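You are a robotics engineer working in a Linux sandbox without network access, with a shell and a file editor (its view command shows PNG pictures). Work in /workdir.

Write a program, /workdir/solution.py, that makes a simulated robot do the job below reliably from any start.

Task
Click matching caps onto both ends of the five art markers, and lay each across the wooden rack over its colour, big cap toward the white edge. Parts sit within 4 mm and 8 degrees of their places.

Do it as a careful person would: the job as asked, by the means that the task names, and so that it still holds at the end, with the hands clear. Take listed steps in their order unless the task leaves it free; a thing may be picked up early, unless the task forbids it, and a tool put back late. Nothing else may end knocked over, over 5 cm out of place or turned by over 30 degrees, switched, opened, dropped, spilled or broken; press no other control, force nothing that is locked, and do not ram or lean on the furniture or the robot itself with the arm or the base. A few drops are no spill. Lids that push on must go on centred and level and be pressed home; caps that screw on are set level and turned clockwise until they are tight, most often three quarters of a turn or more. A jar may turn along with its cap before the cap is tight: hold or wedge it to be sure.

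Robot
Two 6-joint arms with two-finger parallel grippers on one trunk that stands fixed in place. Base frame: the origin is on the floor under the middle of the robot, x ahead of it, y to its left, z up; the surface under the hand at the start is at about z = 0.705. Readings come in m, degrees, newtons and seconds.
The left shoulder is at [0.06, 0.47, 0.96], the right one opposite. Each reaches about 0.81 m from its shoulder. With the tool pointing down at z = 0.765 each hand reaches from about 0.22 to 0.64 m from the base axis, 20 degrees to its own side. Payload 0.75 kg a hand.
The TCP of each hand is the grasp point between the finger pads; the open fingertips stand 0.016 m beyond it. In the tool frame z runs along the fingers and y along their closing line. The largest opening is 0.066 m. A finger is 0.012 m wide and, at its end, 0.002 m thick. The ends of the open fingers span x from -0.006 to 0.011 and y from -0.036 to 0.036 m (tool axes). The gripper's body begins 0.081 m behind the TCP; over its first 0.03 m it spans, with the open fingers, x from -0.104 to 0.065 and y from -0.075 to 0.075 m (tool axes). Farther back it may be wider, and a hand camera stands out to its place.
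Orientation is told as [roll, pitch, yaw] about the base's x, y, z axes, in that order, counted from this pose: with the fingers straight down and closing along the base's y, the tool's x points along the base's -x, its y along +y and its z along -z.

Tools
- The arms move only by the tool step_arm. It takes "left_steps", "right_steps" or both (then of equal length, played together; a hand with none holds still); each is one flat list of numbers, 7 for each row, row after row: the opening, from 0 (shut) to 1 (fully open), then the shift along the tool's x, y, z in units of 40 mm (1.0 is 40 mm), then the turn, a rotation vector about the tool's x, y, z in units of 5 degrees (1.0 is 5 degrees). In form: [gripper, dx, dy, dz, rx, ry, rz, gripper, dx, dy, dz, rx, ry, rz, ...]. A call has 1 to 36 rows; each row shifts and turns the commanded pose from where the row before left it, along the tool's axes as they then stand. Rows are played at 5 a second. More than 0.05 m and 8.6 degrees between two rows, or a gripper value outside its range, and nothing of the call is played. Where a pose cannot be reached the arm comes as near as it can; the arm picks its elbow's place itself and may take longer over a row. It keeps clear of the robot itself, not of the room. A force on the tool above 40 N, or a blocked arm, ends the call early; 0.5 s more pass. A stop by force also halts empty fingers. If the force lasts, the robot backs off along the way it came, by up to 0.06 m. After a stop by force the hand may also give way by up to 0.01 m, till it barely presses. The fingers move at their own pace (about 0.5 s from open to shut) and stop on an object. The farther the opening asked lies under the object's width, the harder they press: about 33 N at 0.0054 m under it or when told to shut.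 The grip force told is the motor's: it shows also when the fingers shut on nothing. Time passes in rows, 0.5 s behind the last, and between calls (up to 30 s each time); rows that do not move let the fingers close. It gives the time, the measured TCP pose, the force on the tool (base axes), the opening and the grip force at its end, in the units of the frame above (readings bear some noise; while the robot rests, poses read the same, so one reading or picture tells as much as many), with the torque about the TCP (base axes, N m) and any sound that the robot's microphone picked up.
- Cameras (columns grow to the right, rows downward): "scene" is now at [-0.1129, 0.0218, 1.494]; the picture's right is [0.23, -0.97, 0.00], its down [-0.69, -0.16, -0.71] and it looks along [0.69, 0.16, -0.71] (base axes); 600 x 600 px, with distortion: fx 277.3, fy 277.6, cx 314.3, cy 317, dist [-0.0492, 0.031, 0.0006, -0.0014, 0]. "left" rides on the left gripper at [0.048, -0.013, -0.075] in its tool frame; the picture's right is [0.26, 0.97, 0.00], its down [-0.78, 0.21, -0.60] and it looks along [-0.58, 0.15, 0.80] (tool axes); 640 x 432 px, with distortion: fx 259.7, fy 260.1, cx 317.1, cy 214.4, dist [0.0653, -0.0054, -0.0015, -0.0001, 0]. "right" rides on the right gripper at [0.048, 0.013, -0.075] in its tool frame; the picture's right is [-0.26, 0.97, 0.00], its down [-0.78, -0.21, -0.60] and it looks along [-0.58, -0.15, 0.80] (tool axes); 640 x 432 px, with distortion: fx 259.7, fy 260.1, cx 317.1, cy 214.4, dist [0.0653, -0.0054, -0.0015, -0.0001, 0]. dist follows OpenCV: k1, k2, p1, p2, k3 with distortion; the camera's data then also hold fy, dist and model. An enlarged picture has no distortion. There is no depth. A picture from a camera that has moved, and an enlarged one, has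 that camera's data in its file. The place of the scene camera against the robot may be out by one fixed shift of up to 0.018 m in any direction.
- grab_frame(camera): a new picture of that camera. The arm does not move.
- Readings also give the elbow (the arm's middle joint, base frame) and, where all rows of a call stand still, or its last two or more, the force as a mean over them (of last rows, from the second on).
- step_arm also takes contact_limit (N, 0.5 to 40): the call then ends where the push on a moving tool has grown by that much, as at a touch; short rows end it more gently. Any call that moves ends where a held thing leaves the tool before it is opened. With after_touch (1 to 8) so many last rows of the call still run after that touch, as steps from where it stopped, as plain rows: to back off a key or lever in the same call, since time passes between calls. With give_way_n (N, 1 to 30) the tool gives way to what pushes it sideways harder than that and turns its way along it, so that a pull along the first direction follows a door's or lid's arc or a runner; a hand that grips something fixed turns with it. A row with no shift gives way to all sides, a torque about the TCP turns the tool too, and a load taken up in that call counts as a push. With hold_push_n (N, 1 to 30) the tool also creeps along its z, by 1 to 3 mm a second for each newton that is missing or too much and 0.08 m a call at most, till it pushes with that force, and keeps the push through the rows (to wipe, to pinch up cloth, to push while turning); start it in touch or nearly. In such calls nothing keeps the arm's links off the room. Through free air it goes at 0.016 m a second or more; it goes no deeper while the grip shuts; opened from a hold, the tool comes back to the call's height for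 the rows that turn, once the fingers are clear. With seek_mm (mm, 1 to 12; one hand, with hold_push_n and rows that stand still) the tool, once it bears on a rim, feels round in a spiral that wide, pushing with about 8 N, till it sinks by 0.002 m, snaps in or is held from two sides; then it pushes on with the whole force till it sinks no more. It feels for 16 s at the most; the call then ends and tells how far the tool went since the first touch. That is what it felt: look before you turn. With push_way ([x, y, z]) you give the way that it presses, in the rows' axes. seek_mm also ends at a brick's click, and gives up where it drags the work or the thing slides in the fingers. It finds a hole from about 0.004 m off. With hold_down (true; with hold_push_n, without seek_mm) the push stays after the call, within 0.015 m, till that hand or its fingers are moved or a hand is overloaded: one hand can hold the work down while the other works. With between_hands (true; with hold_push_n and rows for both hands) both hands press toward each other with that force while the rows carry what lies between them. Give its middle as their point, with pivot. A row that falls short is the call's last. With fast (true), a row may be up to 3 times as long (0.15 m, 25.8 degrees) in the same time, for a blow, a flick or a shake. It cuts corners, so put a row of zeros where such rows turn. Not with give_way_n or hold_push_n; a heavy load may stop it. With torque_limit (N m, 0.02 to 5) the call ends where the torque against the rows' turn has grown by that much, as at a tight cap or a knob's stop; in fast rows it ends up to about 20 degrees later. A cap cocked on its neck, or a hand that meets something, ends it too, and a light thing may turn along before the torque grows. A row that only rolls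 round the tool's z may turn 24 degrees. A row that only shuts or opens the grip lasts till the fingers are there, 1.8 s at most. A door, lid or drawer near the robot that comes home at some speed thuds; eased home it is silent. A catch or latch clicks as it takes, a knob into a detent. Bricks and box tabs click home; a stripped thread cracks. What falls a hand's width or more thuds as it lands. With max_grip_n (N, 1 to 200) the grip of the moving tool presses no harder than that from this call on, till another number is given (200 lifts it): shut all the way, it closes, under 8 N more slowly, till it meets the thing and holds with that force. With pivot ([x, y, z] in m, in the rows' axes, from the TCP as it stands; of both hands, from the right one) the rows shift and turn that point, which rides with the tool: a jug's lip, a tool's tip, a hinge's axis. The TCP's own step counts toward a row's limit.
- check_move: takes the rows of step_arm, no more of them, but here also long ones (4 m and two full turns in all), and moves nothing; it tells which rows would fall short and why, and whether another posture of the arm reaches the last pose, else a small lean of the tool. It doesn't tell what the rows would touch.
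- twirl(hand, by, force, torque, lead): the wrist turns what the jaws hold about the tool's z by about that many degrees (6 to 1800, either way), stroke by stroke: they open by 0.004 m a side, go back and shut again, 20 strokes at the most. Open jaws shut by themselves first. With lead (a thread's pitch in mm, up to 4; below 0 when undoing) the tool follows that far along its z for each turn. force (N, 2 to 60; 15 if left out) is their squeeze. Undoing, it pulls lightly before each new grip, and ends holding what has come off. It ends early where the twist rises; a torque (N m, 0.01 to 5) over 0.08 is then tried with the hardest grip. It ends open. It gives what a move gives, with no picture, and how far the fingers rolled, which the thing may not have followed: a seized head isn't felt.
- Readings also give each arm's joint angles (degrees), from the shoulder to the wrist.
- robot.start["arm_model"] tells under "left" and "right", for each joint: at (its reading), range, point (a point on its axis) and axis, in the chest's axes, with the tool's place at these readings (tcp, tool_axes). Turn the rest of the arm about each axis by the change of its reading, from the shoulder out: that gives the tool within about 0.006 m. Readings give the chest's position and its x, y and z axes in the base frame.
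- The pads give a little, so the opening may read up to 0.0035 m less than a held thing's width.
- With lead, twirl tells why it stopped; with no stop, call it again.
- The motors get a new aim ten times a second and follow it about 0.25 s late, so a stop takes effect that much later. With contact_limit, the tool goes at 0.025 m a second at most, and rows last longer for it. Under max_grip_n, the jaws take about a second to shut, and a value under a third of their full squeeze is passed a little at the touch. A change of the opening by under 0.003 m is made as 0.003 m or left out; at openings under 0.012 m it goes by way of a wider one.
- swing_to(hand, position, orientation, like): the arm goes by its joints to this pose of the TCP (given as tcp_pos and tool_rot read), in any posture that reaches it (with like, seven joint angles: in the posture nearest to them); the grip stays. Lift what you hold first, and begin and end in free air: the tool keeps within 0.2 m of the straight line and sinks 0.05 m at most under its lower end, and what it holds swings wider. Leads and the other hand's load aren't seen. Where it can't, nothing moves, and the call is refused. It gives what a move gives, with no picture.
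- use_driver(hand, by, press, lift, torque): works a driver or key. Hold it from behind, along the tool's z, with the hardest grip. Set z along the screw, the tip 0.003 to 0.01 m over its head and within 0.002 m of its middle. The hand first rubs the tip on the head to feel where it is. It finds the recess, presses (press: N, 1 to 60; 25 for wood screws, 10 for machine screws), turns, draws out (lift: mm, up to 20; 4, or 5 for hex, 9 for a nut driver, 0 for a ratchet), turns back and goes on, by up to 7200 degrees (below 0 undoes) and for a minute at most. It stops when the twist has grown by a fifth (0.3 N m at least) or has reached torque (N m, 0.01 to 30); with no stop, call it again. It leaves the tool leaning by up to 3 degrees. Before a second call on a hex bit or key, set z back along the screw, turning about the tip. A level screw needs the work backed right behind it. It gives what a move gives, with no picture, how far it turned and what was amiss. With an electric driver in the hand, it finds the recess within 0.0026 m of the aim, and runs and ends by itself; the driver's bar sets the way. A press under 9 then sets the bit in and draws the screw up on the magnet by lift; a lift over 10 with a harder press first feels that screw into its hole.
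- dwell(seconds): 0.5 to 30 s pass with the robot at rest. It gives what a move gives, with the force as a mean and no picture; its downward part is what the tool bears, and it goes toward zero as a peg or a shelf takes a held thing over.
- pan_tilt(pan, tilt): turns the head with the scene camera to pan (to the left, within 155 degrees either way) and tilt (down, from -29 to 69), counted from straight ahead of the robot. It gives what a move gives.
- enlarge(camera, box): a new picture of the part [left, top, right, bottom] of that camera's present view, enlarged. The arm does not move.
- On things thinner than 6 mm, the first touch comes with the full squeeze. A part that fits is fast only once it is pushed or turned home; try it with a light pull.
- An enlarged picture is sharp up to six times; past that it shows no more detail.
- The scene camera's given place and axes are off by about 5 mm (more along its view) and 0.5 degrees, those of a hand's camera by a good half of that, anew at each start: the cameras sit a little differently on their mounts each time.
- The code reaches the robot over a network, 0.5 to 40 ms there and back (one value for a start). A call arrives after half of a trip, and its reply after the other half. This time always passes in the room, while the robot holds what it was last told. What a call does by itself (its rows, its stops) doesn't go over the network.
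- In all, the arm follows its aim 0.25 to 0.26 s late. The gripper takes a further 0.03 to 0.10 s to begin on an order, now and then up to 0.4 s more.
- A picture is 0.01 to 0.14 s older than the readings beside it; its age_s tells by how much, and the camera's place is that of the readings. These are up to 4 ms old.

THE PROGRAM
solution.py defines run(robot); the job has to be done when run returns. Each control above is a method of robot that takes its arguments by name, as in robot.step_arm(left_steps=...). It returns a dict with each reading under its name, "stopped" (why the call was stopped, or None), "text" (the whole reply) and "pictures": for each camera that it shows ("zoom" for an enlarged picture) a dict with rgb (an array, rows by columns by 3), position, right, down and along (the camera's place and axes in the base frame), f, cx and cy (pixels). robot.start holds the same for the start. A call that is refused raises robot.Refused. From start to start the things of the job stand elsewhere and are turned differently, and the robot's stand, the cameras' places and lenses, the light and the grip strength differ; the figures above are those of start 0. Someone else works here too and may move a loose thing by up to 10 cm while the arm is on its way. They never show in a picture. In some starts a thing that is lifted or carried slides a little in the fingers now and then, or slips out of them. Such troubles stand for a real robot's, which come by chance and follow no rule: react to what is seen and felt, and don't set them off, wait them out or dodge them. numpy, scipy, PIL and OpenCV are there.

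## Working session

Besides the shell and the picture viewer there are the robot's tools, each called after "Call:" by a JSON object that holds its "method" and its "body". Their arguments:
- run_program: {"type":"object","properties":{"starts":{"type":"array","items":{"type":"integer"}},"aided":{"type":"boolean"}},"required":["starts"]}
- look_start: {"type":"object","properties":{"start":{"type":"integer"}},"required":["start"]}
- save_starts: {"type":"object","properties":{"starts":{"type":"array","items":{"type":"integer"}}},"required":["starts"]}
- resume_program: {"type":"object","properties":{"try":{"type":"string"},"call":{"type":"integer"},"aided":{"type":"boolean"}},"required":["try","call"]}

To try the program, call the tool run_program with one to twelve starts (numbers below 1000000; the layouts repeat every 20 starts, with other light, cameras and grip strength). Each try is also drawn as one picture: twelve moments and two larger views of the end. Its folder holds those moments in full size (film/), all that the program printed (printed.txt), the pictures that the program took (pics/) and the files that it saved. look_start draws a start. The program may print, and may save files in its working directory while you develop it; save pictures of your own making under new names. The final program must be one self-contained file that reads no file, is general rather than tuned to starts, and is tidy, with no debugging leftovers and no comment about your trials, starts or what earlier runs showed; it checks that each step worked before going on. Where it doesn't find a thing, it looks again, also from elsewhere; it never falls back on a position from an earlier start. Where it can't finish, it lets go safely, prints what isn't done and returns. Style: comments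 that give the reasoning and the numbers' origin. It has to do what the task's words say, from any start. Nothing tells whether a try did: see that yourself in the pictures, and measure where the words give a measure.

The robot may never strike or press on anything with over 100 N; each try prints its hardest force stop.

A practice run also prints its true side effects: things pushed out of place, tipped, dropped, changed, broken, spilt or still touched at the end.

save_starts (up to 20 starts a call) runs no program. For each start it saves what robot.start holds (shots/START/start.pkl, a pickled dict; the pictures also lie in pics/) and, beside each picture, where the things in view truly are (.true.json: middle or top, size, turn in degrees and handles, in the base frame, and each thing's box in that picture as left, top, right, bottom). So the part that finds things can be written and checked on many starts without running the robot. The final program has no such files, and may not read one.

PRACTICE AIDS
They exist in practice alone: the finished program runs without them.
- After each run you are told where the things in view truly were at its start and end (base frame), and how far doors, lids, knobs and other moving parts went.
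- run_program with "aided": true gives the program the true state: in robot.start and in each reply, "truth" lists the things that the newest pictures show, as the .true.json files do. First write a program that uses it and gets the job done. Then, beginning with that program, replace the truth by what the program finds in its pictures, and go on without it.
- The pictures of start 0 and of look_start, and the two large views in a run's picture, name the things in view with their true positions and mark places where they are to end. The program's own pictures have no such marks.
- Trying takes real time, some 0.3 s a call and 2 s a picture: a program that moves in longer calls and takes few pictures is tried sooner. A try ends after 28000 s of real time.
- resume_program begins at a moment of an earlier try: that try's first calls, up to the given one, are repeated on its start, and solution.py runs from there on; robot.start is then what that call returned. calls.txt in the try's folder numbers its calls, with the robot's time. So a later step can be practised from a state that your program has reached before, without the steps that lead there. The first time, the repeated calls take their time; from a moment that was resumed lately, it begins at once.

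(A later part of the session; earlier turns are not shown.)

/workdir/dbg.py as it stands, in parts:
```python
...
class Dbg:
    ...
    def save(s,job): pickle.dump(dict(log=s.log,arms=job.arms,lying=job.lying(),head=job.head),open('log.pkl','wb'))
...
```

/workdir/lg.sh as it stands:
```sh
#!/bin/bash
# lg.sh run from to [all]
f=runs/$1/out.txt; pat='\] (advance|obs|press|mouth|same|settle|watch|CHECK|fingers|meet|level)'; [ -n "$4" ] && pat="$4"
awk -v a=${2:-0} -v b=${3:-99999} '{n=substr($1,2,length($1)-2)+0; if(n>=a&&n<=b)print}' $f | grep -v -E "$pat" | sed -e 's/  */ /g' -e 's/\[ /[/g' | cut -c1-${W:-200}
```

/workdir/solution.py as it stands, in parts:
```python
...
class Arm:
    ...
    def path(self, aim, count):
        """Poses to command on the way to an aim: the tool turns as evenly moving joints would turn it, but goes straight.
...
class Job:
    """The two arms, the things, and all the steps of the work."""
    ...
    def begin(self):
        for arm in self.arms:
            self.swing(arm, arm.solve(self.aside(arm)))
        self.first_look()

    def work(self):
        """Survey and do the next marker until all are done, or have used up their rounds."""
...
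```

Call:
{"method": "run_program", "body": {"starts": [400,401,402,403,404,405,406,407,408,409], "aided": false}}

```text
start 400: the program ran to its end; ended at 1425 s after 879 calls; force stops 0; side effects: none; picture: runs/039_start400/film.png
truly, at the start (base frame, m): wooden marker rack middle [0.455, 0.094, 0.726], turned 7.0 degrees; red art marker middle [0.472, 0.295, 0.721], turned 92.0 degrees; yellow art marker middle [0.381, 0.29, 0.721], turned 101.0 degrees; green art marker middle [0.32, 0.275, 0.721], turned 93.0 degrees; blue art marker middle [0.529, 0.28, 0.721], turned 99.0 degrees; purple art marker middle [0.427, 0.27, 0.721], turned 97.0 degrees; big red art marker cap middle [0.42, -0.083, 0.722], turned 101.0 degrees; small red art marker cap middle [0.36, -0.191, 0.721], turned 105.0 degrees; big yellow art marker cap middle [0.314, -0.088, 0.722], turned 90.0 degrees; small yellow art marker cap middle [0.518, -0.195, 0.721], turned 82.0 degrees; big green art marker cap middle [0.522, -0.088, 0.722], turned 105.0 degrees; small green art marker cap middle [0.417, -0.2, 0.721], turned 86.0 degrees; big blue art marker cap middle [0.372, -0.103, 0.722], turned 111.0 degrees; small blue art marker cap middle [0.463, -0.185, 0.721], turned 100.0 degrees; big purple art marker cap middle [0.465, -0.098, 0.722], turned 86.0 degrees; small purple art marker cap middle [0.316, -0.197, 0.721], turned 90.0 degrees
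truly, at the end (base frame, m): wooden marker rack middle [0.455, 0.094, 0.726], turned 7.0 degrees; red art marker middle [0.455, 0.158, 0.738], turned -83.0 degrees; yellow art marker middle [0.458, 0.126, 0.738], turned 160.0 degrees; green art marker middle [0.462, 0.095, 0.738], turned -83.0 degrees; blue art marker middle [0.466, 0.063, 0.738], turned 163.0 degrees; purple art marker middle [0.471, 0.031, 0.738], turned 176.0 degrees; big red art marker cap middle [0.503, 0.164, 0.738], turned 97.0 degrees; small red art marker cap middle [0.38, 0.149, 0.738], turned -83.0 degrees; big yellow art marker cap middle [0.506, 0.132, 0.738], turned 97.0 degrees; small yellow art marker cap middle [0.384, 0.117, 0.738], turned -83.0 degrees; big green art marker cap middle [0.51, 0.1, 0.738], turned 97.0 degrees; small green art marker cap middle [0.387, 0.086, 0.738], turned -83.0 degrees; big blue art marker cap middle [0.514, 0.069, 0.738], turned 97.0 degrees; small blue art marker cap middle [0.392, 0.054, 0.738], turned -83.0 degrees; big purple art marker cap middle [0.519, 0.037, 0.738], turned 97.0 degrees; small purple art marker cap middle [0.397, 0.022, 0.738], turned -83.0 degrees
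red marker: done
yellow marker: done
green marker: done
blue marker: done
purple marker: done

start 401: the program ran to its end; ended at 1323 s after 869 calls; force stops 0; side effects: none; picture: runs/039_start401/film.png
truly, at the start (base frame, m): wooden marker rack middle [0.544, 0.035, 0.726], turned 7.0 degrees; red art marker middle [0.527, 0.222, 0.721], turned 97.0 degrees; yellow art marker middle [0.437, 0.218, 0.721], turned 106.0 degrees; green art marker middle [0.375, 0.203, 0.721], turned 98.0 degrees; blue art marker middle [0.585, 0.207, 0.721], turned 104.0 degrees; purple art marker middle [0.482, 0.198, 0.721], turned 102.0 degrees; big red art marker cap middle [0.473, -0.155, 0.722], turned 107.0 degrees; small red art marker cap middle [0.413, -0.262, 0.721], turned 105.0 degrees; big yellow art marker cap middle [0.367, -0.16, 0.722], turned 96.0 degrees; small yellow art marker cap middle [0.571, -0.268, 0.721], turned 82.0 degrees; big green art marker cap middle [0.576, -0.161, 0.722], turned 110.0 degrees; small green art marker cap middle [0.47, -0.272, 0.721], turned 86.0 degrees; big blue art marker cap middle [0.425, -0.174, 0.722], turned 116.0 degrees; small blue art marker cap middle [0.516, -0.258, 0.721], turned 100.0 degrees; big purple art marker cap middle [0.518, -0.17, 0.722], turned 92.0 degrees; small purple art marker cap middle [0.369, -0.269, 0.721], turned 90.0 degrees
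truly, at the end (base frame, m): wooden marker rack middle [0.545, 0.035, 0.726], turned 7.0 degrees; red art marker middle [0.544, 0.099, 0.738], turned -83.0 degrees; yellow art marker middle [0.547, 0.067, 0.738], turned -168.0 degrees; green art marker middle [0.552, 0.036, 0.738], turned -83.0 degrees; blue art marker middle [0.556, 0.004, 0.738], turned 97.0 degrees; purple art marker middle [0.56, -0.028, 0.738], turned 97.0 degrees; big red art marker cap middle [0.591, 0.105, 0.738], turned 97.0 degrees; small red art marker cap middle [0.469, 0.09, 0.738], turned -83.0 degrees; big yellow art marker cap middle [0.595, 0.073, 0.738], turned 97.0 degrees; small yellow art marker cap middle [0.473, 0.058, 0.738], turned -83.0 degrees; big green art marker cap middle [0.6, 0.042, 0.738], turned 97.0 degrees; small green art marker cap middle [0.478, 0.027, 0.738], turned -83.0 degrees; big blue art marker cap middle [0.604, 0.01, 0.738], turned -83.0 degrees; small blue art marker cap middle [0.482, -0.005, 0.738], turned 97.0 degrees; big purple art marker cap middle [0.607, -0.022, 0.738], turned -83.0 degrees; small purple art marker cap middle [0.485, -0.037, 0.738], turned -83.0 degrees
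the left hand does not get to its place: looking again
the left hand does not get to its place: looking again
the left hand does not get to its place: looking again
the left hand does not get to its place: looking again
the left hand does not get to its place: looking again
red marker: done
yellow marker: done
green marker: done
blue marker: done
purple marker: done

start 402: the program ran to its end; ended at 1068 s after 724 calls; force stops 0; side effects: none; picture: runs/039_start402/film.png
truly, at the start (base frame, m): wooden marker rack middle [0.545, 0.158, 0.726], turned -4.0 degrees; red art marker middle [0.472, 0.345, 0.721], turned 104.0 degrees; yellow art marker middle [0.381, 0.34, 0.721], turned 113.0 degrees; green art marker middle [0.32, 0.325, 0.721], turned 105.0 degrees; blue art marker middle [0.529, 0.33, 0.721], turned 111.0 degrees; purple art marker middle [0.427, 0.32, 0.721], turned 109.0 degrees; big red art marker cap middle [0.42, -0.033, 0.722], turned 116.0 degrees; small red art marker cap middle [0.36, -0.141, 0.721], turned 107.0 degrees; big yellow art marker cap middle [0.314, -0.038, 0.722], turned 106.0 degrees; small yellow art marker cap middle [0.518, -0.145, 0.721], turned 83.0 degrees; big green art marker cap middle [0.522, -0.038, 0.722], turned 118.0 degrees; small green art marker cap middle [0.417, -0.15, 0.721], turned 88.0 degrees; big blue art marker cap middle [0.372, -0.053, 0.722], turned 123.0 degrees; small blue art marker cap middle [0.463, -0.135, 0.721], turned 102.0 degrees; big purple art marker cap middle [0.465, -0.048, 0.722], turned 102.0 degrees; small purple art marker cap middle [0.316, -0.147, 0.721], turned 92.0 degrees
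truly, at the end (base frame, m): wooden marker rack middle [0.545, 0.158, 0.726], turned -4.0 degrees; red art marker middle [0.557, 0.222, 0.738], turned 91.0 degrees; yellow art marker middle [0.555, 0.19, 0.738], turned 86.0 degrees; green art marker middle [0.553, 0.158, 0.738], turned -94.0 degrees; blue art marker middle [0.55, 0.126, 0.738], turned -98.0 degrees; purple art marker middle [0.548, 0.094, 0.738], turned 178.0 degrees; big red art marker cap middle [0.605, 0.219, 0.738], turned 86.0 degrees; small red art marker cap middle [0.482, 0.227, 0.738], turned -94.0 degrees; big yellow art marker cap middle [0.603, 0.187, 0.738], turned 86.0 degrees; small yellow art marker cap middle [0.48, 0.195, 0.738], turned -94.0 degrees; big green art marker cap middle [0.601, 0.155, 0.738], turned 86.0 degrees; small green art marker cap middle [0.478, 0.163, 0.738], turned -94.0 degrees; big blue art marker cap middle [0.598, 0.123, 0.738], turned 86.0 degrees; small blue art marker cap middle [0.475, 0.131, 0.738], turned -94.0 degrees; big purple art marker cap middle [0.596, 0.091, 0.738], turned 86.0 degrees; small purple art marker cap middle [0.474, 0.099, 0.738], turned -94.0 degrees
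red marker: done
yellow marker: done
green marker: done
blue marker: done
purple marker: done

start 403: the program ran to its end; ended at 1039 s after 712 calls; force stops 0; side effects: none; picture: runs/039_start403/film.png
truly, at the start (base frame, m): wooden marker rack middle [0.33, 0.159, 0.726], turned 23.0 degrees; red art marker middle [0.473, 0.365, 0.721], turned 74.0 degrees; yellow art marker middle [0.383, 0.362, 0.721], turned 83.0 degrees; green art marker middle [0.321, 0.347, 0.721], turned 75.0 degrees; blue art marker middle [0.531, 0.35, 0.721], turned 81.0 degrees; purple art marker middle [0.428, 0.341, 0.721], turned 79.0 degrees; big red art marker cap middle [0.417, -0.012, 0.722], turned 79.0 degrees; small red art marker cap middle [0.356, -0.119, 0.721], turned 103.0 degrees; big yellow art marker cap middle [0.311, -0.016, 0.722], turned 69.0 degrees; small yellow art marker cap middle [0.514, -0.125, 0.721], turned 80.0 degrees; big green art marker cap middle [0.52, -0.018, 0.722], turned 82.0 degrees; small green art marker cap middle [0.413, -0.129, 0.721], turned 84.0 degrees; big blue art marker cap middle [0.369, -0.031, 0.722], turned 89.0 degrees; small blue art marker cap middle [0.46, -0.115, 0.721], turned 98.0 degrees; big purple art marker cap middle [0.462, -0.027, 0.722], turned 65.0 degrees; small purple art marker cap middle [0.312, -0.125, 0.721], turned 88.0 degrees
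truly, at the end (base frame, m): wooden marker rack middle [0.33, 0.159, 0.726], turned 23.0 degrees; red art marker middle [0.312, 0.221, 0.738], turned -67.0 degrees; yellow art marker middle [0.324, 0.191, 0.738], turned -67.0 degrees; green art marker middle [0.336, 0.161, 0.738], turned 145.0 degrees; blue art marker middle [0.349, 0.132, 0.738], turned -67.0 degrees; purple art marker middle [0.361, 0.102, 0.738], turned -67.0 degrees; big red art marker cap middle [0.357, 0.239, 0.738], turned 113.0 degrees; small red art marker cap middle [0.243, 0.192, 0.738], turned -67.0 degrees; big yellow art marker cap middle [0.369, 0.21, 0.738], turned 113.0 degrees; small yellow art marker cap middle [0.255, 0.162, 0.738], turned -67.0 degrees; big green art marker cap middle [0.38, 0.18, 0.738], turned 113.0 degrees; small green art marker cap middle [0.267, 0.132, 0.738], turned -67.0 degrees; big blue art marker cap middle [0.393, 0.151, 0.738], turned 113.0 degrees; small blue art marker cap middle [0.28, 0.103, 0.738], turned -67.0 degrees; big purple art marker cap middle [0.405, 0.121, 0.738], turned 113.0 degrees; small purple art marker cap middle [0.292, 0.073, 0.738], turned -67.0 degrees
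red marker: done
yellow marker: done
green marker: done
blue marker: done
purple marker: done

start 404: the program ran to its end; ended at 1136 s after 780 calls; force stops 0; side effects: none; picture: runs/039_start404/film.png
truly, at the start (base frame, m): wooden marker rack middle [0.491, 0.025, 0.726], turned 84.0 degrees; red art marker middle [0.52, 0.266, 0.721], turned 90.0 degrees; yellow art marker middle [0.429, 0.262, 0.721], turned 100.0 degrees; green art marker middle [0.368, 0.247, 0.721], turned 91.0 degrees; blue art marker middle [0.577, 0.251, 0.721], turned 98.0 degrees; purple art marker middle [0.475, 0.241, 0.721], turned 96.0 degrees; big red art marker cap middle [0.466, -0.111, 0.722], turned 99.0 degrees; small red art marker cap middle [0.406, -0.219, 0.721], turned 105.0 degrees; big yellow art marker cap middle [0.36, -0.116, 0.722], turned 88.0 degrees; small yellow art marker cap middle [0.564, -0.224, 0.721], turned 82.0 degrees; big green art marker cap middle [0.569, -0.117, 0.722], turned 103.0 degrees; small green art marker cap middle [0.463, -0.229, 0.721], turned 86.0 degrees; big blue art marker cap middle [0.418, -0.131, 0.722], turned 109.0 degrees; small blue art marker cap middle [0.509, -0.214, 0.721], turned 100.0 degrees; big purple art marker cap middle [0.511, -0.126, 0.722], turned 84.0 degrees; small purple art marker cap middle [0.362, -0.225, 0.721], turned 90.0 degrees
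truly, at the end (base frame, m): wooden marker rack middle [0.492, 0.025, 0.726], turned 84.0 degrees; red art marker middle [0.429, 0.038, 0.738], turned -6.0 degrees; yellow art marker middle [0.461, 0.034, 0.738], turned -6.0 degrees; green art marker middle [0.492, 0.031, 0.738], turned -6.0 degrees; blue art marker middle [0.524, 0.029, 0.738], turned 174.0 degrees; purple art marker middle [0.556, 0.025, 0.738], turned 174.0 degrees; big red art marker cap middle [0.434, 0.086, 0.738], turned 174.0 degrees; small red art marker cap middle [0.421, -0.036, 0.738], turned -6.0 degrees; big yellow art marker cap middle [0.466, 0.082, 0.738], turned 174.0 degrees; small yellow art marker cap middle [0.453, -0.04, 0.738], turned -6.0 degrees; big green art marker cap middle [0.497, 0.079, 0.738], turned 174.0 degrees; small green art marker cap middle [0.485, -0.043, 0.738], turned -6.0 degrees; big blue art marker cap middle [0.529, 0.077, 0.738], turned -6.0 degrees; small blue art marker cap middle [0.517, -0.045, 0.738], turned 174.0 degrees; big purple art marker cap middle [0.561, 0.073, 0.738], turned 174.0 degrees; small purple art marker cap middle [0.548, -0.049, 0.738], turned -6.0 degrees
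red marker: done
yellow marker: done
green marker: done
blue marker: done
purple marker: done

start 405: the program ran to its end; ended at 1596 s after 954 calls; force stops 0; side effects: none; picture: runs/039_start405/film.png
truly, at the start (base frame, m): wooden marker rack middle [0.564, 0.073, 0.727], turned -74.0 degrees; red art marker middle [0.472, 0.345, 0.721], turned 92.0 degrees; yellow art marker middle [0.381, 0.34, 0.721], turned 101.0 degrees; green art marker middle [0.32, 0.325, 0.721], turned 93.0 degrees; blue art marker middle [0.529, 0.33, 0.721], turned 99.0 degrees; purple art marker middle [0.427, 0.32, 0.721], turned 97.0 degrees; big red art marker cap middle [0.42, -0.033, 0.722], turned 101.0 degrees; small red art marker cap middle [0.36, -0.141, 0.721], turned 105.0 degrees; big yellow art marker cap middle [0.314, -0.038, 0.722], turned 90.0 degrees; small yellow art marker cap middle [0.518, -0.145, 0.721], turned 82.0 degrees; big green art marker cap middle [0.522, -0.038, 0.722], turned 104.0 degrees; small green art marker cap middle [0.417, -0.15, 0.721], turned 86.0 degrees; big blue art marker cap middle [0.372, -0.053, 0.722], turned 110.0 degrees; small blue art marker cap middle [0.463, -0.135, 0.721], turned 100.0 degrees; big purple art marker cap middle [0.465, -0.048, 0.722], turned 86.0 degrees; small purple art marker cap middle [0.316, -0.147, 0.721], turned 90.0 degrees
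truly, at the end (base frame, m): wooden marker rack middle [0.564, 0.076, 0.726], turned -73.0 degrees; red art marker middle [0.627, 0.088, 0.738], turned 17.0 degrees; yellow art marker middle [0.597, 0.078, 0.738], turned 17.0 degrees; green art marker middle [0.566, 0.069, 0.738], turned 17.0 degrees; blue art marker middle [0.536, 0.059, 0.738], turned 17.0 degrees; purple art marker middle [0.505, 0.05, 0.738], turned 17.0 degrees; big red art marker cap middle [0.642, 0.042, 0.738], turned 17.0 degrees; small red art marker cap middle [0.605, 0.16, 0.738], turned -163.0 degrees; big yellow art marker cap middle [0.611, 0.032, 0.738], turned 17.0 degrees; small yellow art marker cap middle [0.575, 0.149, 0.738], turned -163.0 degrees; big green art marker cap middle [0.58, 0.023, 0.738], turned 17.0 degrees; small green art marker cap middle [0.544, 0.141, 0.738], turned -163.0 degrees; big blue art marker cap middle [0.55, 0.014, 0.738], turned 17.0 degrees; small blue art marker cap middle [0.514, 0.131, 0.738], turned -163.0 degrees; big purple art marker cap middle [0.519, 0.004, 0.738], turned 17.0 degrees; small purple art marker cap middle [0.483, 0.121, 0.738], turned -163.0 degrees
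the yellow marker cannot be put on the rack with this grasp: looking again
red marker: done
yellow marker: done
green marker: done
blue marker: done
purple marker: done

start 406: the program ran to its end; ended at 1086 s after 729 calls; force stops 0; side effects: none; picture: runs/039_start406/film.png
truly, at the start (base frame, m): wooden marker rack middle [0.504, 0.038, 0.726], turned 96.0 degrees; red art marker middle [0.422, 0.295, 0.721], turned 90.0 degrees; yellow art marker middle [0.331, 0.29, 0.721], turned 100.0 degrees; green art marker middle [0.27, 0.275, 0.721], turned 91.0 degrees; blue art marker middle [0.479, 0.28, 0.721], turned 97.0 degrees; purple art marker middle [0.377, 0.27, 0.721], turned 95.0 degrees; big red art marker cap middle [0.37, -0.083, 0.722], turned 99.0 degrees; small red art marker cap middle [0.31, -0.191, 0.721], turned 105.0 degrees; big yellow art marker cap middle [0.264, -0.088, 0.722], turned 88.0 degrees; small yellow art marker cap middle [0.468, -0.195, 0.721], turned 82.0 degrees; big green art marker cap middle [0.472, -0.088, 0.722], turned 102.0 degrees; small green art marker cap middle [0.367, -0.2, 0.721], turned 86.0 degrees; big blue art marker cap middle [0.322, -0.103, 0.722], turned 109.0 degrees; small blue art marker cap middle [0.413, -0.185, 0.721], turned 100.0 degrees; big purple art marker cap middle [0.415, -0.098, 0.722], turned 84.0 degrees; small purple art marker cap middle [0.266, -0.197, 0.721], turned 90.0 degrees
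truly, at the end (base frame, m): wooden marker rack middle [0.505, 0.038, 0.726], turned 96.0 degrees; red art marker middle [0.44, 0.038, 0.738], turned -174.0 degrees; yellow art marker middle [0.472, 0.042, 0.738], turned -173.0 degrees; green art marker middle [0.504, 0.044, 0.738], turned -170.0 degrees; blue art marker middle [0.536, 0.049, 0.738], turned 6.0 degrees; purple art marker middle [0.568, 0.052, 0.738], turned 6.0 degrees; big red art marker cap middle [0.436, 0.086, 0.738], turned -174.0 degrees; small red art marker cap middle [0.448, -0.037, 0.738], turned 6.0 degrees; big yellow art marker cap middle [0.468, 0.089, 0.738], turned -174.0 degrees; small yellow art marker cap middle [0.48, -0.033, 0.738], turned 6.0 degrees; big green art marker cap middle [0.499, 0.092, 0.738], turned -174.0 degrees; small green art marker cap middle [0.511, -0.03, 0.738], turned 6.0 degrees; big blue art marker cap middle [0.531, 0.097, 0.738], turned -174.0 degrees; small blue art marker cap middle [0.543, -0.025, 0.738], turned 6.0 degrees; big purple art marker cap middle [0.563, 0.099, 0.738], turned -174.0 degrees; small purple art marker cap middle [0.575, -0.023, 0.738], turned 6.0 degrees
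red marker: done
yellow marker: done
green marker: done
blue marker: done
purple marker: done

start 407: the program ran to its end; ended at 1069 s after 723 calls; force stops 0; side effects: none; picture: runs/039_start407/film.png
truly, at the start (base frame, m): wooden marker rack middle [0.341, 0.086, 0.726], turned -162.0 degrees; red art marker middle [0.466, 0.318, 0.721], turned 78.0 degrees; yellow art marker middle [0.376, 0.312, 0.721], turned 87.0 degrees; green art marker middle [0.315, 0.296, 0.721], turned 79.0 degrees; blue art marker middle [0.524, 0.304, 0.721], turned 85.0 degrees; purple art marker middle [0.422, 0.292, 0.721], turned 83.0 degrees; big red art marker cap middle [0.419, -0.061, 0.722], turned 83.0 degrees; small red art marker cap middle [0.361, -0.169, 0.721], turned 105.0 degrees; big yellow art marker cap middle [0.313, -0.067, 0.722], turned 73.0 degrees; small yellow art marker cap middle [0.519, -0.172, 0.721], turned 81.0 degrees; big green art marker cap middle [0.522, -0.064, 0.722], turned 86.0 degrees; small green art marker cap middle [0.418, -0.178, 0.721], turned 85.0 degrees; big blue art marker cap middle [0.372, -0.081, 0.722], turned 93.0 degrees; small blue art marker cap middle [0.464, -0.163, 0.721], turned 100.0 degrees; big purple art marker cap middle [0.464, -0.075, 0.722], turned 69.0 degrees; small purple art marker cap middle [0.317, -0.176, 0.721], turned 89.0 degrees
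truly, at the end (base frame, m): wooden marker rack middle [0.341, 0.086, 0.726], turned -162.0 degrees; red art marker middle [0.354, 0.023, 0.738], turned 29.0 degrees; yellow art marker middle [0.344, 0.053, 0.738], turned -71.0 degrees; green art marker middle [0.334, 0.084, 0.738], turned 108.0 degrees; blue art marker middle [0.324, 0.114, 0.738], turned -72.0 degrees; purple art marker middle [0.314, 0.145, 0.738], turned -72.0 degrees; big red art marker cap middle [0.308, 0.008, 0.738], turned -72.0 degrees; small red art marker cap middle [0.425, 0.046, 0.738], turned 108.0 degrees; big yellow art marker cap middle [0.298, 0.038, 0.738], turned -72.0 degrees; small yellow art marker cap middle [0.415, 0.077, 0.738], turned 108.0 degrees; big green art marker cap middle [0.289, 0.069, 0.738], turned -72.0 degrees; small green art marker cap middle [0.406, 0.107, 0.738], turned 108.0 degrees; big blue art marker cap middle [0.279, 0.099, 0.738], turned -72.0 degrees; small blue art marker cap middle [0.396, 0.138, 0.738], turned 108.0 degrees; big purple art marker cap middle [0.269, 0.13, 0.738], turned -72.0 degrees; small purple art marker cap middle [0.386, 0.168, 0.738], turned 108.0 degrees
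red marker: done
yellow marker: done
green marker: done
blue marker: done
purple marker: done

start 408: the program ran to its end; ended at 1201 s after 794 calls; force stops 0; side effects: none; picture: runs/039_start408/film.png
truly, at the start (base frame, m): wooden marker rack middle [0.523, 0.006, 0.726], turned -41.0 degrees; red art marker middle [0.472, 0.245, 0.721], turned 101.0 degrees; yellow art marker middle [0.381, 0.24, 0.721], turned 110.0 degrees; green art marker middle [0.32, 0.225, 0.721], turned 102.0 degrees; blue art marker middle [0.529, 0.23, 0.721], turned 108.0 degrees; purple art marker middle [0.427, 0.22, 0.721], turned 106.0 degrees; big red art marker cap middle [0.42, -0.133, 0.722], turned 112.0 degrees; small red art marker cap middle [0.36, -0.241, 0.721], turned 106.0 degrees; big yellow art marker cap middle [0.314, -0.138, 0.722], turned 102.0 degrees; small yellow art marker cap middle [0.518, -0.245, 0.721], turned 83.0 degrees; big green art marker cap middle [0.522, -0.138, 0.722], turned 115.0 degrees; small green art marker cap middle [0.417, -0.25, 0.721], turned 87.0 degrees; big blue art marker cap middle [0.372, -0.153, 0.722], turned 120.0 degrees; small blue art marker cap middle [0.463, -0.235, 0.721], turned 101.0 degrees; big purple art marker cap middle [0.465, -0.148, 0.722], turned 98.0 degrees; small purple art marker cap middle [0.316, -0.247, 0.721], turned 91.0 degrees
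truly, at the end (base frame, m): wooden marker rack middle [0.523, 0.006, 0.726], turned -41.0 degrees; red art marker middle [0.573, 0.048, 0.738], turned 75.0 degrees; yellow art marker middle [0.55, 0.025, 0.738], turned 54.0 degrees; green art marker middle [0.529, 0.001, 0.738], turned 49.0 degrees; blue art marker middle [0.508, -0.023, 0.738], turned 50.0 degrees; purple art marker middle [0.486, -0.046, 0.738], turned 49.0 degrees; big red art marker cap middle [0.609, 0.016, 0.738], turned 49.0 degrees; small red art marker cap middle [0.517, 0.097, 0.738], turned -131.0 degrees; big yellow art marker cap middle [0.586, -0.006, 0.738], turned 49.0 degrees; small yellow art marker cap middle [0.494, 0.074, 0.738], turned -131.0 degrees; big green art marker cap middle [0.565, -0.03, 0.738], turned 49.0 degrees; small green art marker cap middle [0.472, 0.051, 0.738], turned -131.0 degrees; big blue art marker cap middle [0.544, -0.055, 0.738], turned 49.0 degrees; small blue art marker cap middle [0.452, 0.026, 0.738], turned -131.0 degrees; big purple art marker cap middle [0.522, -0.078, 0.738], turned 49.0 degrees; small purple art marker cap middle [0.429, 0.003, 0.738], turned -131.0 degrees
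red marker: done
yellow marker: done
green marker: done
blue marker: done
purple marker: done

start 409: the program ran to its end; ended at 1701 s after 1041 calls; force stops 0; side effects: none; picture: runs/039_start409/film.png
truly, at the start (base frame, m): wooden marker rack middle [0.527, 0.07, 0.725], turned 78.0 degrees; red art marker middle [0.422, 0.245, 0.721], turned 106.0 degrees; yellow art marker middle [0.331, 0.24, 0.721], turned 115.0 degrees; green art marker middle [0.27, 0.225, 0.721], turned 107.0 degrees; blue art marker middle [0.479, 0.23, 0.721], turned 113.0 degrees; purple art marker middle [0.377, 0.22, 0.721], turned 111.0 degrees; big red art marker cap middle [0.37, -0.133, 0.722], turned 118.0 degrees; small red art marker cap middle [0.31, -0.241, 0.721], turned 107.0 degrees; big yellow art marker cap middle [0.264, -0.138, 0.722], turned 108.0 degrees; small yellow art marker cap middle [0.468, -0.245, 0.721], turned 84.0 degrees; big green art marker cap middle [0.472, -0.138, 0.722], turned 121.0 degrees; small green art marker cap middle [0.367, -0.25, 0.721], turned 88.0 degrees; big blue art marker cap middle [0.322, -0.153, 0.722], turned 126.0 degrees; small blue art marker cap middle [0.413, -0.235, 0.721], turned 102.0 degrees; big purple art marker cap middle [0.415, -0.148, 0.722], turned 104.0 degrees; small purple art marker cap middle [0.266, -0.247, 0.721], turned 92.0 degrees
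truly, at the end (base frame, m): wooden marker rack middle [0.529, 0.069, 0.725], turned 79.0 degrees; red art marker middle [0.469, 0.089, 0.743], turned -15.0 degrees; yellow art marker middle [0.5, 0.083, 0.74], turned -15.0 degrees; green art marker middle [0.532, 0.076, 0.737], turned -15.0 degrees; blue art marker middle [0.563, 0.071, 0.734], turned -15.0 degrees; purple art marker middle [0.594, 0.065, 0.731], turned 169.0 degrees; big red art marker cap middle [0.479, 0.136, 0.742], turned 169.0 degrees; small red art marker cap middle [0.454, 0.016, 0.744], turned -11.0 degrees; big yellow art marker cap middle [0.51, 0.13, 0.739], turned 169.0 degrees; small yellow art marker cap middle [0.486, 0.009, 0.741], turned -11.0 degrees; big green art marker cap middle [0.541, 0.123, 0.736], turned 169.0 degrees; small green art marker cap middle [0.517, 0.003, 0.738], turned -11.0 degrees; big blue art marker cap middle [0.572, 0.118, 0.733], turned 168.0 degrees; small blue art marker cap middle [0.548, -0.003, 0.735], turned -11.0 degrees; big purple art marker cap middle [0.604, 0.112, 0.73], turned 165.0 degrees; small purple art marker cap middle [0.579, -0.009, 0.733], turned -16.0 degrees
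the left hand does not get to its place: looking again
red marker: done
yellow marker: done
green marker: done
blue marker: done
purple marker: done
```

```bash
cd /workdir && cmp solution.py old/solution_f2.py && echo same && ls runs/039_start401 runs/039_start401/film && cat runs/039_start401/printed.txt && head -5 runs/039_start401/calls.txt | cut -c1-200 && ls runs/039_start401/pics | wc -l
```

```text
same
runs/039_start401:
calls.txt
film
film.png
pics
printed.txt
solution.py

runs/039_start401/film:
00_0s.png
01_56s.png
02_103s.png
03_159s.png
04_225s.png
05_321s.png
06_406s.png
07_573s.png
08_792s.png
09_992s.png
10_1161s.png
11_1323s.png
the left hand does not get to its place: looking again
the left hand does not get to its place: looking again
the left hand does not get to its place: looking again
the left hand does not get to its place: looking again
the left hand does not get to its place: looking again
red marker: done
yellow marker: done
green marker: done
blue marker: done
purple marker: done
1 2.3 s swing_to
2 3.7 s swing_to
3 4.8 s pan_tilt
4 4.8 s enlarge
5 4.8 s enlarge
368
```

View /workdir/runs/039_start401/film.png

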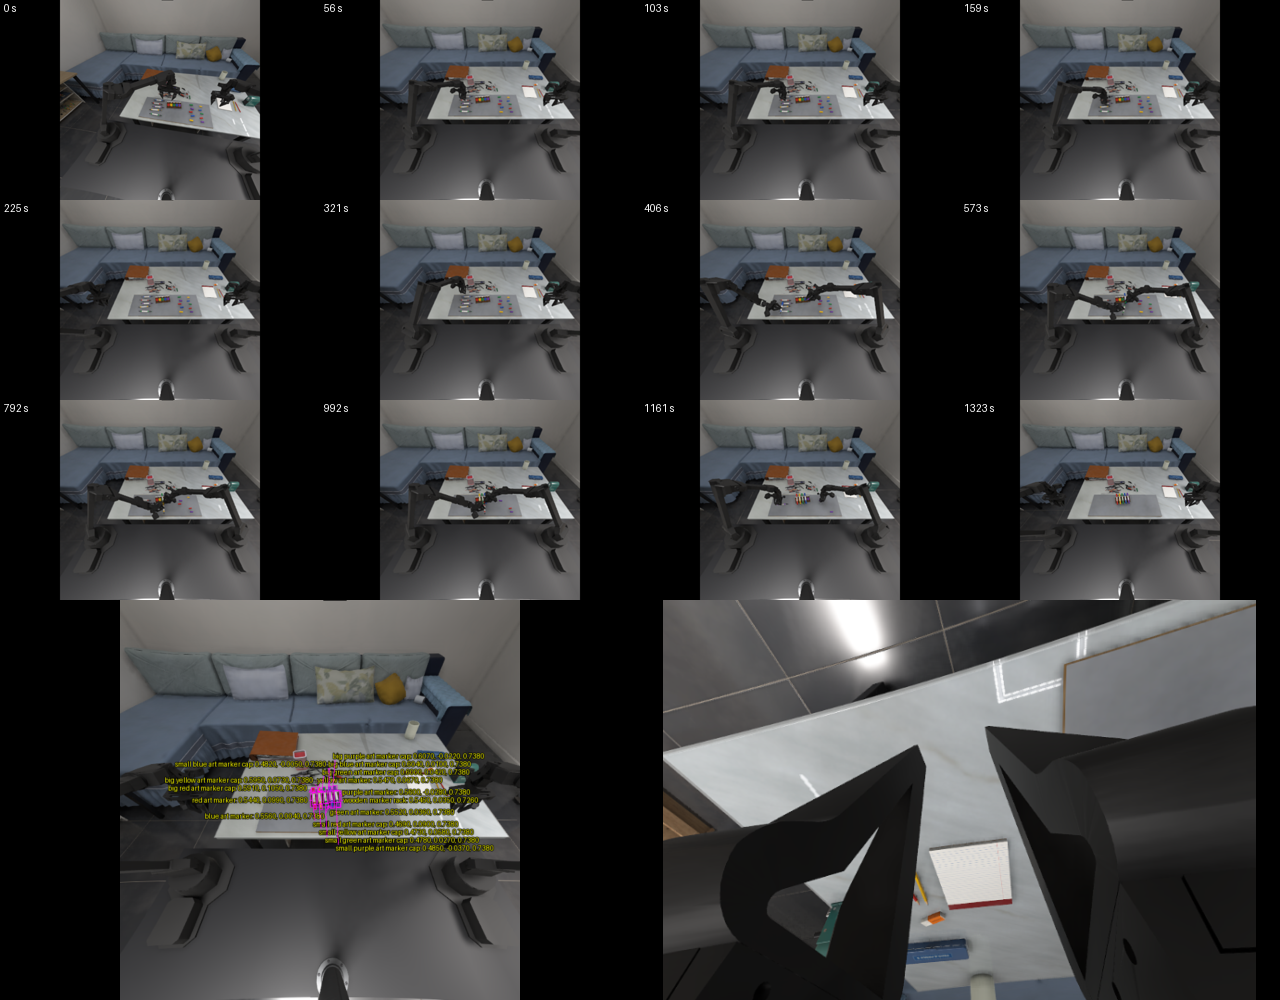

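View /workdir/runs/039_start409/film.png

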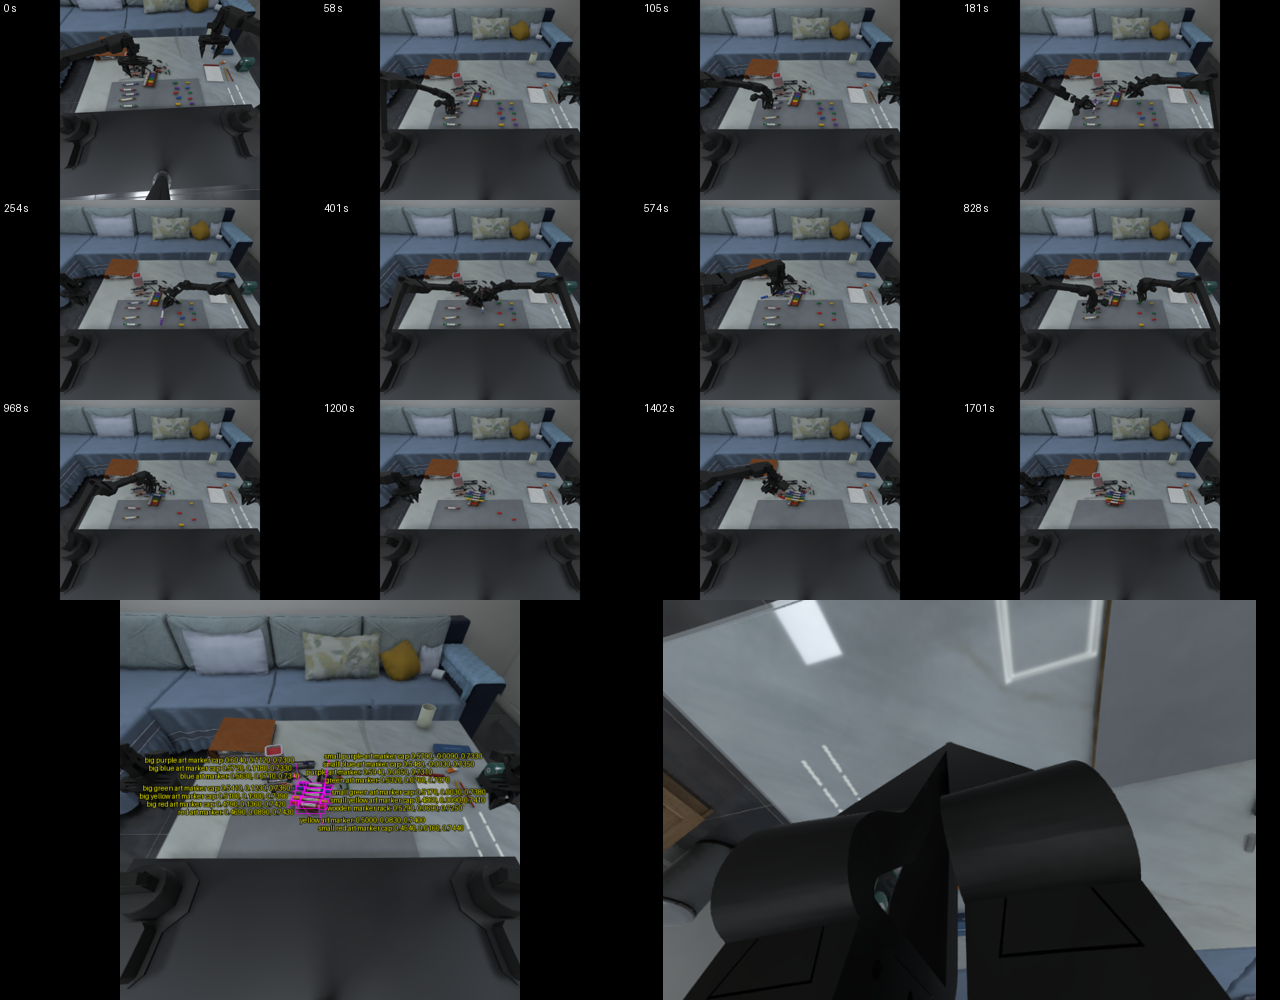

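```bash
cd /workdir && cat stub.py && cat > stub_cap.py <<'EOF'
import sys; sys.path.insert(0,'/workdir')
from dbg import *
def run(robot):
    d=Dbg(); j=Job(robot)
    try:
        j.begin()
        ck=d.check
        def check(job):
            ck(job)
            if d.n>130: raise Done
        d.check=check
        j.work()
    except Done: print('CAPPED')
    finally: d.save(j)
EOF
cp stub_cap.py solution.py
```

```text
import sys; sys.path.insert(0,'/workdir')
from dbg import *
def run(robot):
    d=Dbg(); j=Job(robot)
    try:
        j.begin()
        ck=d.check
        def check(job):
            ck(job)
            if d.n>1500: raise Done
        d.check=check
        j.work(); print('todo',[str(m) for m in j.todo()],[(str(m),m.slack) for m in j.markers if m.slack])
    except Done: print('CAPPED')
    finally: d.save(j)
```

Call:
{"method": "run_program", "body": {"starts": [401,409], "aided": true}}

```text
start 401: the program ran to its end; ended at 228 s after 131 calls; force stops 0; side effects: none; picture: runs/040_start401/film.png
truly, at the start (base frame, m): wooden marker rack middle [0.544, 0.035, 0.726], turned 7.0 degrees; red art marker middle [0.527, 0.222, 0.721], turned 97.0 degrees; yellow art marker middle [0.437, 0.218, 0.721], turned 106.0 degrees; green art marker middle [0.375, 0.203, 0.721], turned 98.0 degrees; blue art marker middle [0.585, 0.207, 0.721], turned 104.0 degrees; purple art marker middle [0.482, 0.198, 0.721], turned 102.0 degrees; big red art marker cap middle [0.473, -0.155, 0.722], turned 107.0 degrees; small red art marker cap middle [0.413, -0.262, 0.721], turned 105.0 degrees; big yellow art marker cap middle [0.367, -0.16, 0.722], turned 96.0 degrees; small yellow art marker cap middle [0.571, -0.268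, 0.721], turned 82.0 degrees; big green art marker cap middle [0.576, -0.161, 0.722], turned 110.0 degrees; small green art marker cap middle [0.47, -0.272, 0.721], turned 86.0 degrees; big blue art marker cap middle [0.425, -0.174, 0.722], turned 116.0 degrees; small blue art marker cap middle [0.516, -0.258, 0.721], turned 100.0 degrees; big purple art marker cap middle [0.518, -0.17, 0.722], turned 92.0 degrees; small purple art marker cap middle [0.369, -0.269, 0.721], turned 90.0 degrees
truly, at the end (base frame, m): wooden marker rack middle [0.544, 0.035, 0.726], turned 7.0 degrees; red art marker middle [0.528, 0.222, 0.722], turned 165.0 degrees; yellow art marker middle [0.437, 0.218, 0.722], turned -179.0 degrees; green art marker middle [0.375, 0.203, 0.722], turned 165.0 degrees; blue art marker middle [0.585, 0.207, 0.722], turned 177.0 degrees; purple art marker middle [0.483, 0.197, 0.722], turned 2.0 degrees; big red art marker cap middle [0.473, -0.155, 0.723], turned 175.0 degrees; small red art marker cap middle [0.413, -0.263, 0.721], turned -132.0 degrees; big yellow art marker cap middle [0.367, -0.16, 0.723], turned 144.0 degrees; small yellow art marker cap middle [0.571, -0.268, 0.721], turned -136.0 degrees; big green art marker cap middle [0.576, -0.161, 0.723], turned 175.0 degrees; small green art marker cap middle [0.47, -0.273, 0.721], turned -73.0 degrees; big blue art marker cap middle [0.426, -0.175, 0.723], turned -176.0 degrees; small blue art marker cap middle [0.516, -0.258, 0.721], turned -108.0 degrees; big purple art marker cap middle [0.518, -0.17, 0.723], turned 144.0 degrees; small purple art marker cap middle [0.369, -0.269, 0.721], turned -98.0 degrees
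the left hand does not get to its place: looking again
the left hand does not get to its place: looking again
the left hand does not get to its place: looking again
the left hand does not get to its place: looking again
CAPPED

start 409: the program ran to its end; ended at 246 s after 160 calls; force stops 0; side effects: none; picture: runs/040_start409/film.png
truly, at the start (base frame, m): wooden marker rack middle [0.527, 0.07, 0.725], turned 78.0 degrees; red art marker middle [0.422, 0.245, 0.721], turned 106.0 degrees; yellow art marker middle [0.331, 0.24, 0.721], turned 115.0 degrees; green art marker middle [0.27, 0.225, 0.721], turned 107.0 degrees; blue art marker middle [0.479, 0.23, 0.721], turned 113.0 degrees; purple art marker middle [0.377, 0.22, 0.721], turned 111.0 degrees; big red art marker cap middle [0.37, -0.133, 0.722], turned 118.0 degrees; small red art marker cap middle [0.31, -0.241, 0.721], turned 107.0 degrees; big yellow art marker cap middle [0.264, -0.138, 0.722], turned 108.0 degrees; small yellow art marker cap middle [0.468, -0.245, 0.721], turned 84.0 degrees; big green art marker cap middle [0.472, -0.138, 0.722], turned 121.0 degrees; small green art marker cap middle [0.367, -0.25, 0.721], turned 88.0 degrees; big blue art marker cap middle [0.322, -0.153, 0.722], turned 126.0 degrees; small blue art marker cap middle [0.413, -0.235, 0.721], turned 102.0 degrees; big purple art marker cap middle [0.415, -0.148, 0.722], turned 104.0 degrees; small purple art marker cap middle [0.266, -0.247, 0.721], turned 92.0 degrees
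truly, at the end (base frame, m): wooden marker rack middle [0.528, 0.07, 0.725], turned 78.0 degrees; red art marker middle [0.422, 0.245, 0.721], turned 107.0 degrees; yellow art marker middle [0.331, 0.24, 0.721], turned 115.0 degrees; green art marker middle [0.27, 0.225, 0.721], turned 108.0 degrees; blue art marker middle [0.479, 0.23, 0.721], turned 113.0 degrees; purple art marker middle [0.592, 0.064, 0.731], turned 169.0 degrees; big red art marker cap middle [0.37, -0.133, 0.722], turned 118.0 degrees; small red art marker cap middle [0.31, -0.241, 0.721], turned 107.0 degrees; big yellow art marker cap middle [0.264, -0.138, 0.722], turned 109.0 degrees; small yellow art marker cap middle [0.468, -0.245, 0.721], turned 84.0 degrees; big green art marker cap middle [0.472, -0.138, 0.722], turned 121.0 degrees; small green art marker cap middle [0.367, -0.25, 0.721], turned 88.0 degrees; big blue art marker cap middle [0.322, -0.153, 0.722], turned 126.0 degrees; small blue art marker cap middle [0.413, -0.235, 0.721], turned 102.0 degrees; big purple art marker cap middle [0.602, 0.111, 0.73], turned 164.0 degrees; small purple art marker cap middle [0.577, -0.01, 0.733], turned -17.0 degrees
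CAPPED
```

```bash
cd /workdir && cp old/solution_f2.py solution.py; bash lg.sh 040_start401 0 135 '\] (same|fit|locate|mouth)' | cut -c1-190 | head -70; echo; bash lg.sh 040_start409 0 60 '\] (same|fit|locate|mouth)' | cut -c1-190 | head -30
```

```text
[6] stances 0.85 0.71
[6] level [0.14 0.16 11.69] [0.12 0.22 2.65] [0.54 0.62 0.85 0.85 0.92 0.94 0.84 0.85 0.86 0.84 0.87 0.93 1. 1. 1. 0.93 1. 1. 1. 1. 0.84]
[9] stances 0.84 0.71
[9] CHECKPOINT
[9] misfit [inf inf inf inf inf]
[12] fingers right [43] [72] [6.69 1.44 -1.36 0.06 0.01 -0.08]
[12] obs right [0.9 -18.05 -9.43 1.26 -3.96 2.53] hits 672 718
[12] sight big purple cap 1.0 [-0.04 0.19 0.01 -0. -0. -0.35]
[16] fingers right [72] [72] [6.73 1.45 -1.21 0.1 0.03 -0.21]
[16] obs right [-5.54 -5.35 5.45 1.48 0.71 -1.18] hits 202 202
[16] sight small purple cap 1.0 [0.35 -0.03 -0. -0. -0. -0.58]
[23] fingers left [37] [72] [-2.78 0.1 3.4 0.01 0.02 -0.02]
[23] obs left [5.52 -13.77 -10.58 1.24 -4.37 -1.17] hits 639 834
[23] sight purple marker 0.73 [-0.02 -0.12 -0. -0. -0. -0.24]
[23] plan purple marker left 1.8 tilt 0 way 1 roll 0
[27] fingers left [37] [72] [-0.93 -0.49 -1.84 -0. 0.01 -0.01]
[27] obs left [-2.05 -0.07 -0.62 -0.18 -0.44 -0.19] hits 372 497
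[27] sight purple marker 0.88 [0.01 -0.25 -0. -0. -0.02 -0.16]
[34] settle left 5 [0.82 -3.1 -4.78] [0.9 0.57 -0.02]
[34] PRINT the left hand does not get to its place: looking again
[47] stances 0.83 0.72
[47] CHECKPOINT
[47] misfit [inf inf inf inf inf]
[51] fingers left [36] [72] [-2.73 0.06 3.35 0.02 0.02 -0.02]
[51] obs left [0.41 -0.5 0.23 -0.22 -0.19 -0.07] hits 572 799
[51] sight purple marker 0.74 [-0.01 -0.04 0. -0. -0. -0.23]
[51] plan purple marker left 1.8 tilt 0 way 1 roll 0
[55] fingers left [36] [72] [-1.04 -0.44 -1.48 0. 0.01 -0.02]
[55] obs left [-1.08 -0.33 0.06 -0.01 -0.31 -0.03] hits 341 463
[55] sight purple marker 0.88 [-0.04 -0.2 -0. -0. -0.02 -0.1 ]
[62] settle left 5 [0.39 -2.54 -4.55] [1.44 0.65 -0.09]
[62] PRINT the left hand does not get to its place: looking again
[75] stances 0.83 0.7
[75] CHECKPOINT
[75] misfit [inf inf inf inf inf]
[79] fingers left [39] [72] [-2.73 0.06 3.31 0.01 0.02 -0.01]
[79] obs left [0.55 0.17 -0.08 0. -0.04 0. ] hits 585 798
[79] sight purple marker 0.76 [0.01 0.09 -0.01 -0. -0.02 -0.15]
[79] plan purple marker left 1.8 tilt 0 way 1 roll 0
[83] fingers left [37] [72] [-0.98 -0.46 -1.61 0.01 0.01 -0.02]
[83] obs left [-0.73 0.06 -0.35 0.02 -0.24 -0.04] hits 368 509
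[83] sight purple marker 0.88 [-0.07 -0.03 -0.01 -0. -0.02 -0.11]
[90] settle left 5 [1.81 -2.65 -4.41] [0.69 0.51 -0.03]
[90] PRINT the left hand does not get to its place: looking again
[103] stances 0.84 0.5
[103] CHECKPOINT
[103] misfit [inf inf inf inf inf]
[107] fingers left [37] [72] [-2.73 0.06 3.3 0.01 0.02 -0.02]
[107] obs left [0.44 -0.2 -0.12 -0.03 -0.02 -0.01] hits 576 797
[107] sight purple marker 0.75 [0.04 0.09 -0.01 -0. -0.02 -0.16]
[107] plan purple marker left 1.8 tilt 0 way 1 roll 0
[111] fingers left [38] [72] [-1.04 -0.46 -1.49 0.02 0.01 -0.03]
[111] obs left [-0.51 -0.22 -0.05 0.04 -0.18 0.03] hits 330 464
[111] sight purple marker 0.87 [-0.07 -0.06 -0.01 -0. -0.02 -0.11]
[118] settle left 5 [0.49 -1.77 -4.49] [1.19 0.44 0.23]
[118] PRINT the left hand does not get to its place: looking again
[131] stances 0.83 0.68
[131] CHECKPOINT

[6] stances 0.56 0.84
[6] level [-0.13 0.21 2.52] [0.12 0.1 1.68] [0.59 0.61 0.59 0.83 0.94 0.96 0.84 0.88 0.84 0.86 0.86 0.96 1. 0.77 1. 0.85 1. 0.97 1. 1. 0.98]
[9] stances 0.5 0.81
[9] CHECKPOINT
[9] misfit [inf inf inf inf inf]
[12] fingers right [65] [72] [3.04 -0.92 -0.24 0.07 0.01 -0.12]
[12] obs right [-6.31 -1.64 0.44 -0.76 -1.72 4.24] hits 249 257
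[12] sight big purple cap 1.0 [-0.09 0.46 0. 0. 0. -0.96]
[16] obs right [1.64 5.67 -3.88 -0.54 -1.09 0.14] hits 228 231
[16] sight small purple cap 1.0 [0.07 0.41 -0. -0. -0. -0.18]
[22] fingers left [47] [72] [-0.35 -0.46 4.78 -0.06 0. 0.09]
[22] obs left [14.79 1.14 -9.03 2.02 -1.14 2.91] hits 793 1064
[22] sight purple marker 0.72 [0.2 -0.33 -0.01 0. 0.01 -0.32]
[22] plan purple marker left 7.6 tilt 0 way 1 roll 0
[27] obs left [-2.06 -0.07 2.69 -1.23 -0.02 0.26] hits 378 562
[27] sight purple marker 0.86 [-0.16 -0.08 -0.01 -0. -0.01 -0.23]
[29] settle left 1 [-0.57 -0.23 0.06] [0.05 -0.03 -0.15]
[33] obs left [0.17 0.21 0.37 0.02 0.27 0.11] <purple marker> [1.07 0.11 -0.53 0.39 0.08] l118/146 hits 493 629
[33] plan big purple cap right 0.0 tilt 0 way 1 roll 0
[38] obs right [3.26 -0.21 0.7 0.04 -0.25 -0.12] hits 432 496
[38] sight big purple cap 0.97 [0.14 0.28 0. -0. -0. -0.16]
[40] settle right 1 [0.41 0.4 -0.28] [-0.2 0.11 -0.01]
[44] obs right [0.4 -0.11 -0.09 0.04 -0.06 -0.01] <big purple cap> [0.17 0.05 -0.28 2.07 0.34] r48/60 hits 401 475
[49] settle left 0 [-1.42 -2.46 0.32] [0.5 -0.04 0.13]
[49] settle right 0 [1.73 -1.69 0.93] [0.3 0.19 -0.06]
[52] find_hand left [0 4 145] [0 2 135] [4.23 -1.26 3.42 0.01 -0.89 0.02]
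[52] find_hand right [0 5 31] [0 4 31] [-0.01 4.69 0.78 0.01 -0.42 0.73]
[52] obs left [1.91 1.03 0.68 -0.4 -0.26 -0.23] right [-2.76 2.29 2.43 -0.66 1.51 0.34] <purple marker> [-0.17 0.15 0.47 -0.78 0.05] l115/149 r4/8 s135/188 <big purple cap> [-0.56 -0.27 1.21
[52] stage [56.08 3.05 4.03] [0.03 1.19]
[52] obs left [0.55 -0.58 0.61 -0.06 -0.11 0.01] right [-0.87 -0.46 0.49 -0. -0.01 0.03] <purple marker> [0.02 -0.02 -0.07 0.11 -0.01] l115/149 r7/7 s135/188 <big purple cap> [0.16 -0.04 -0.
```

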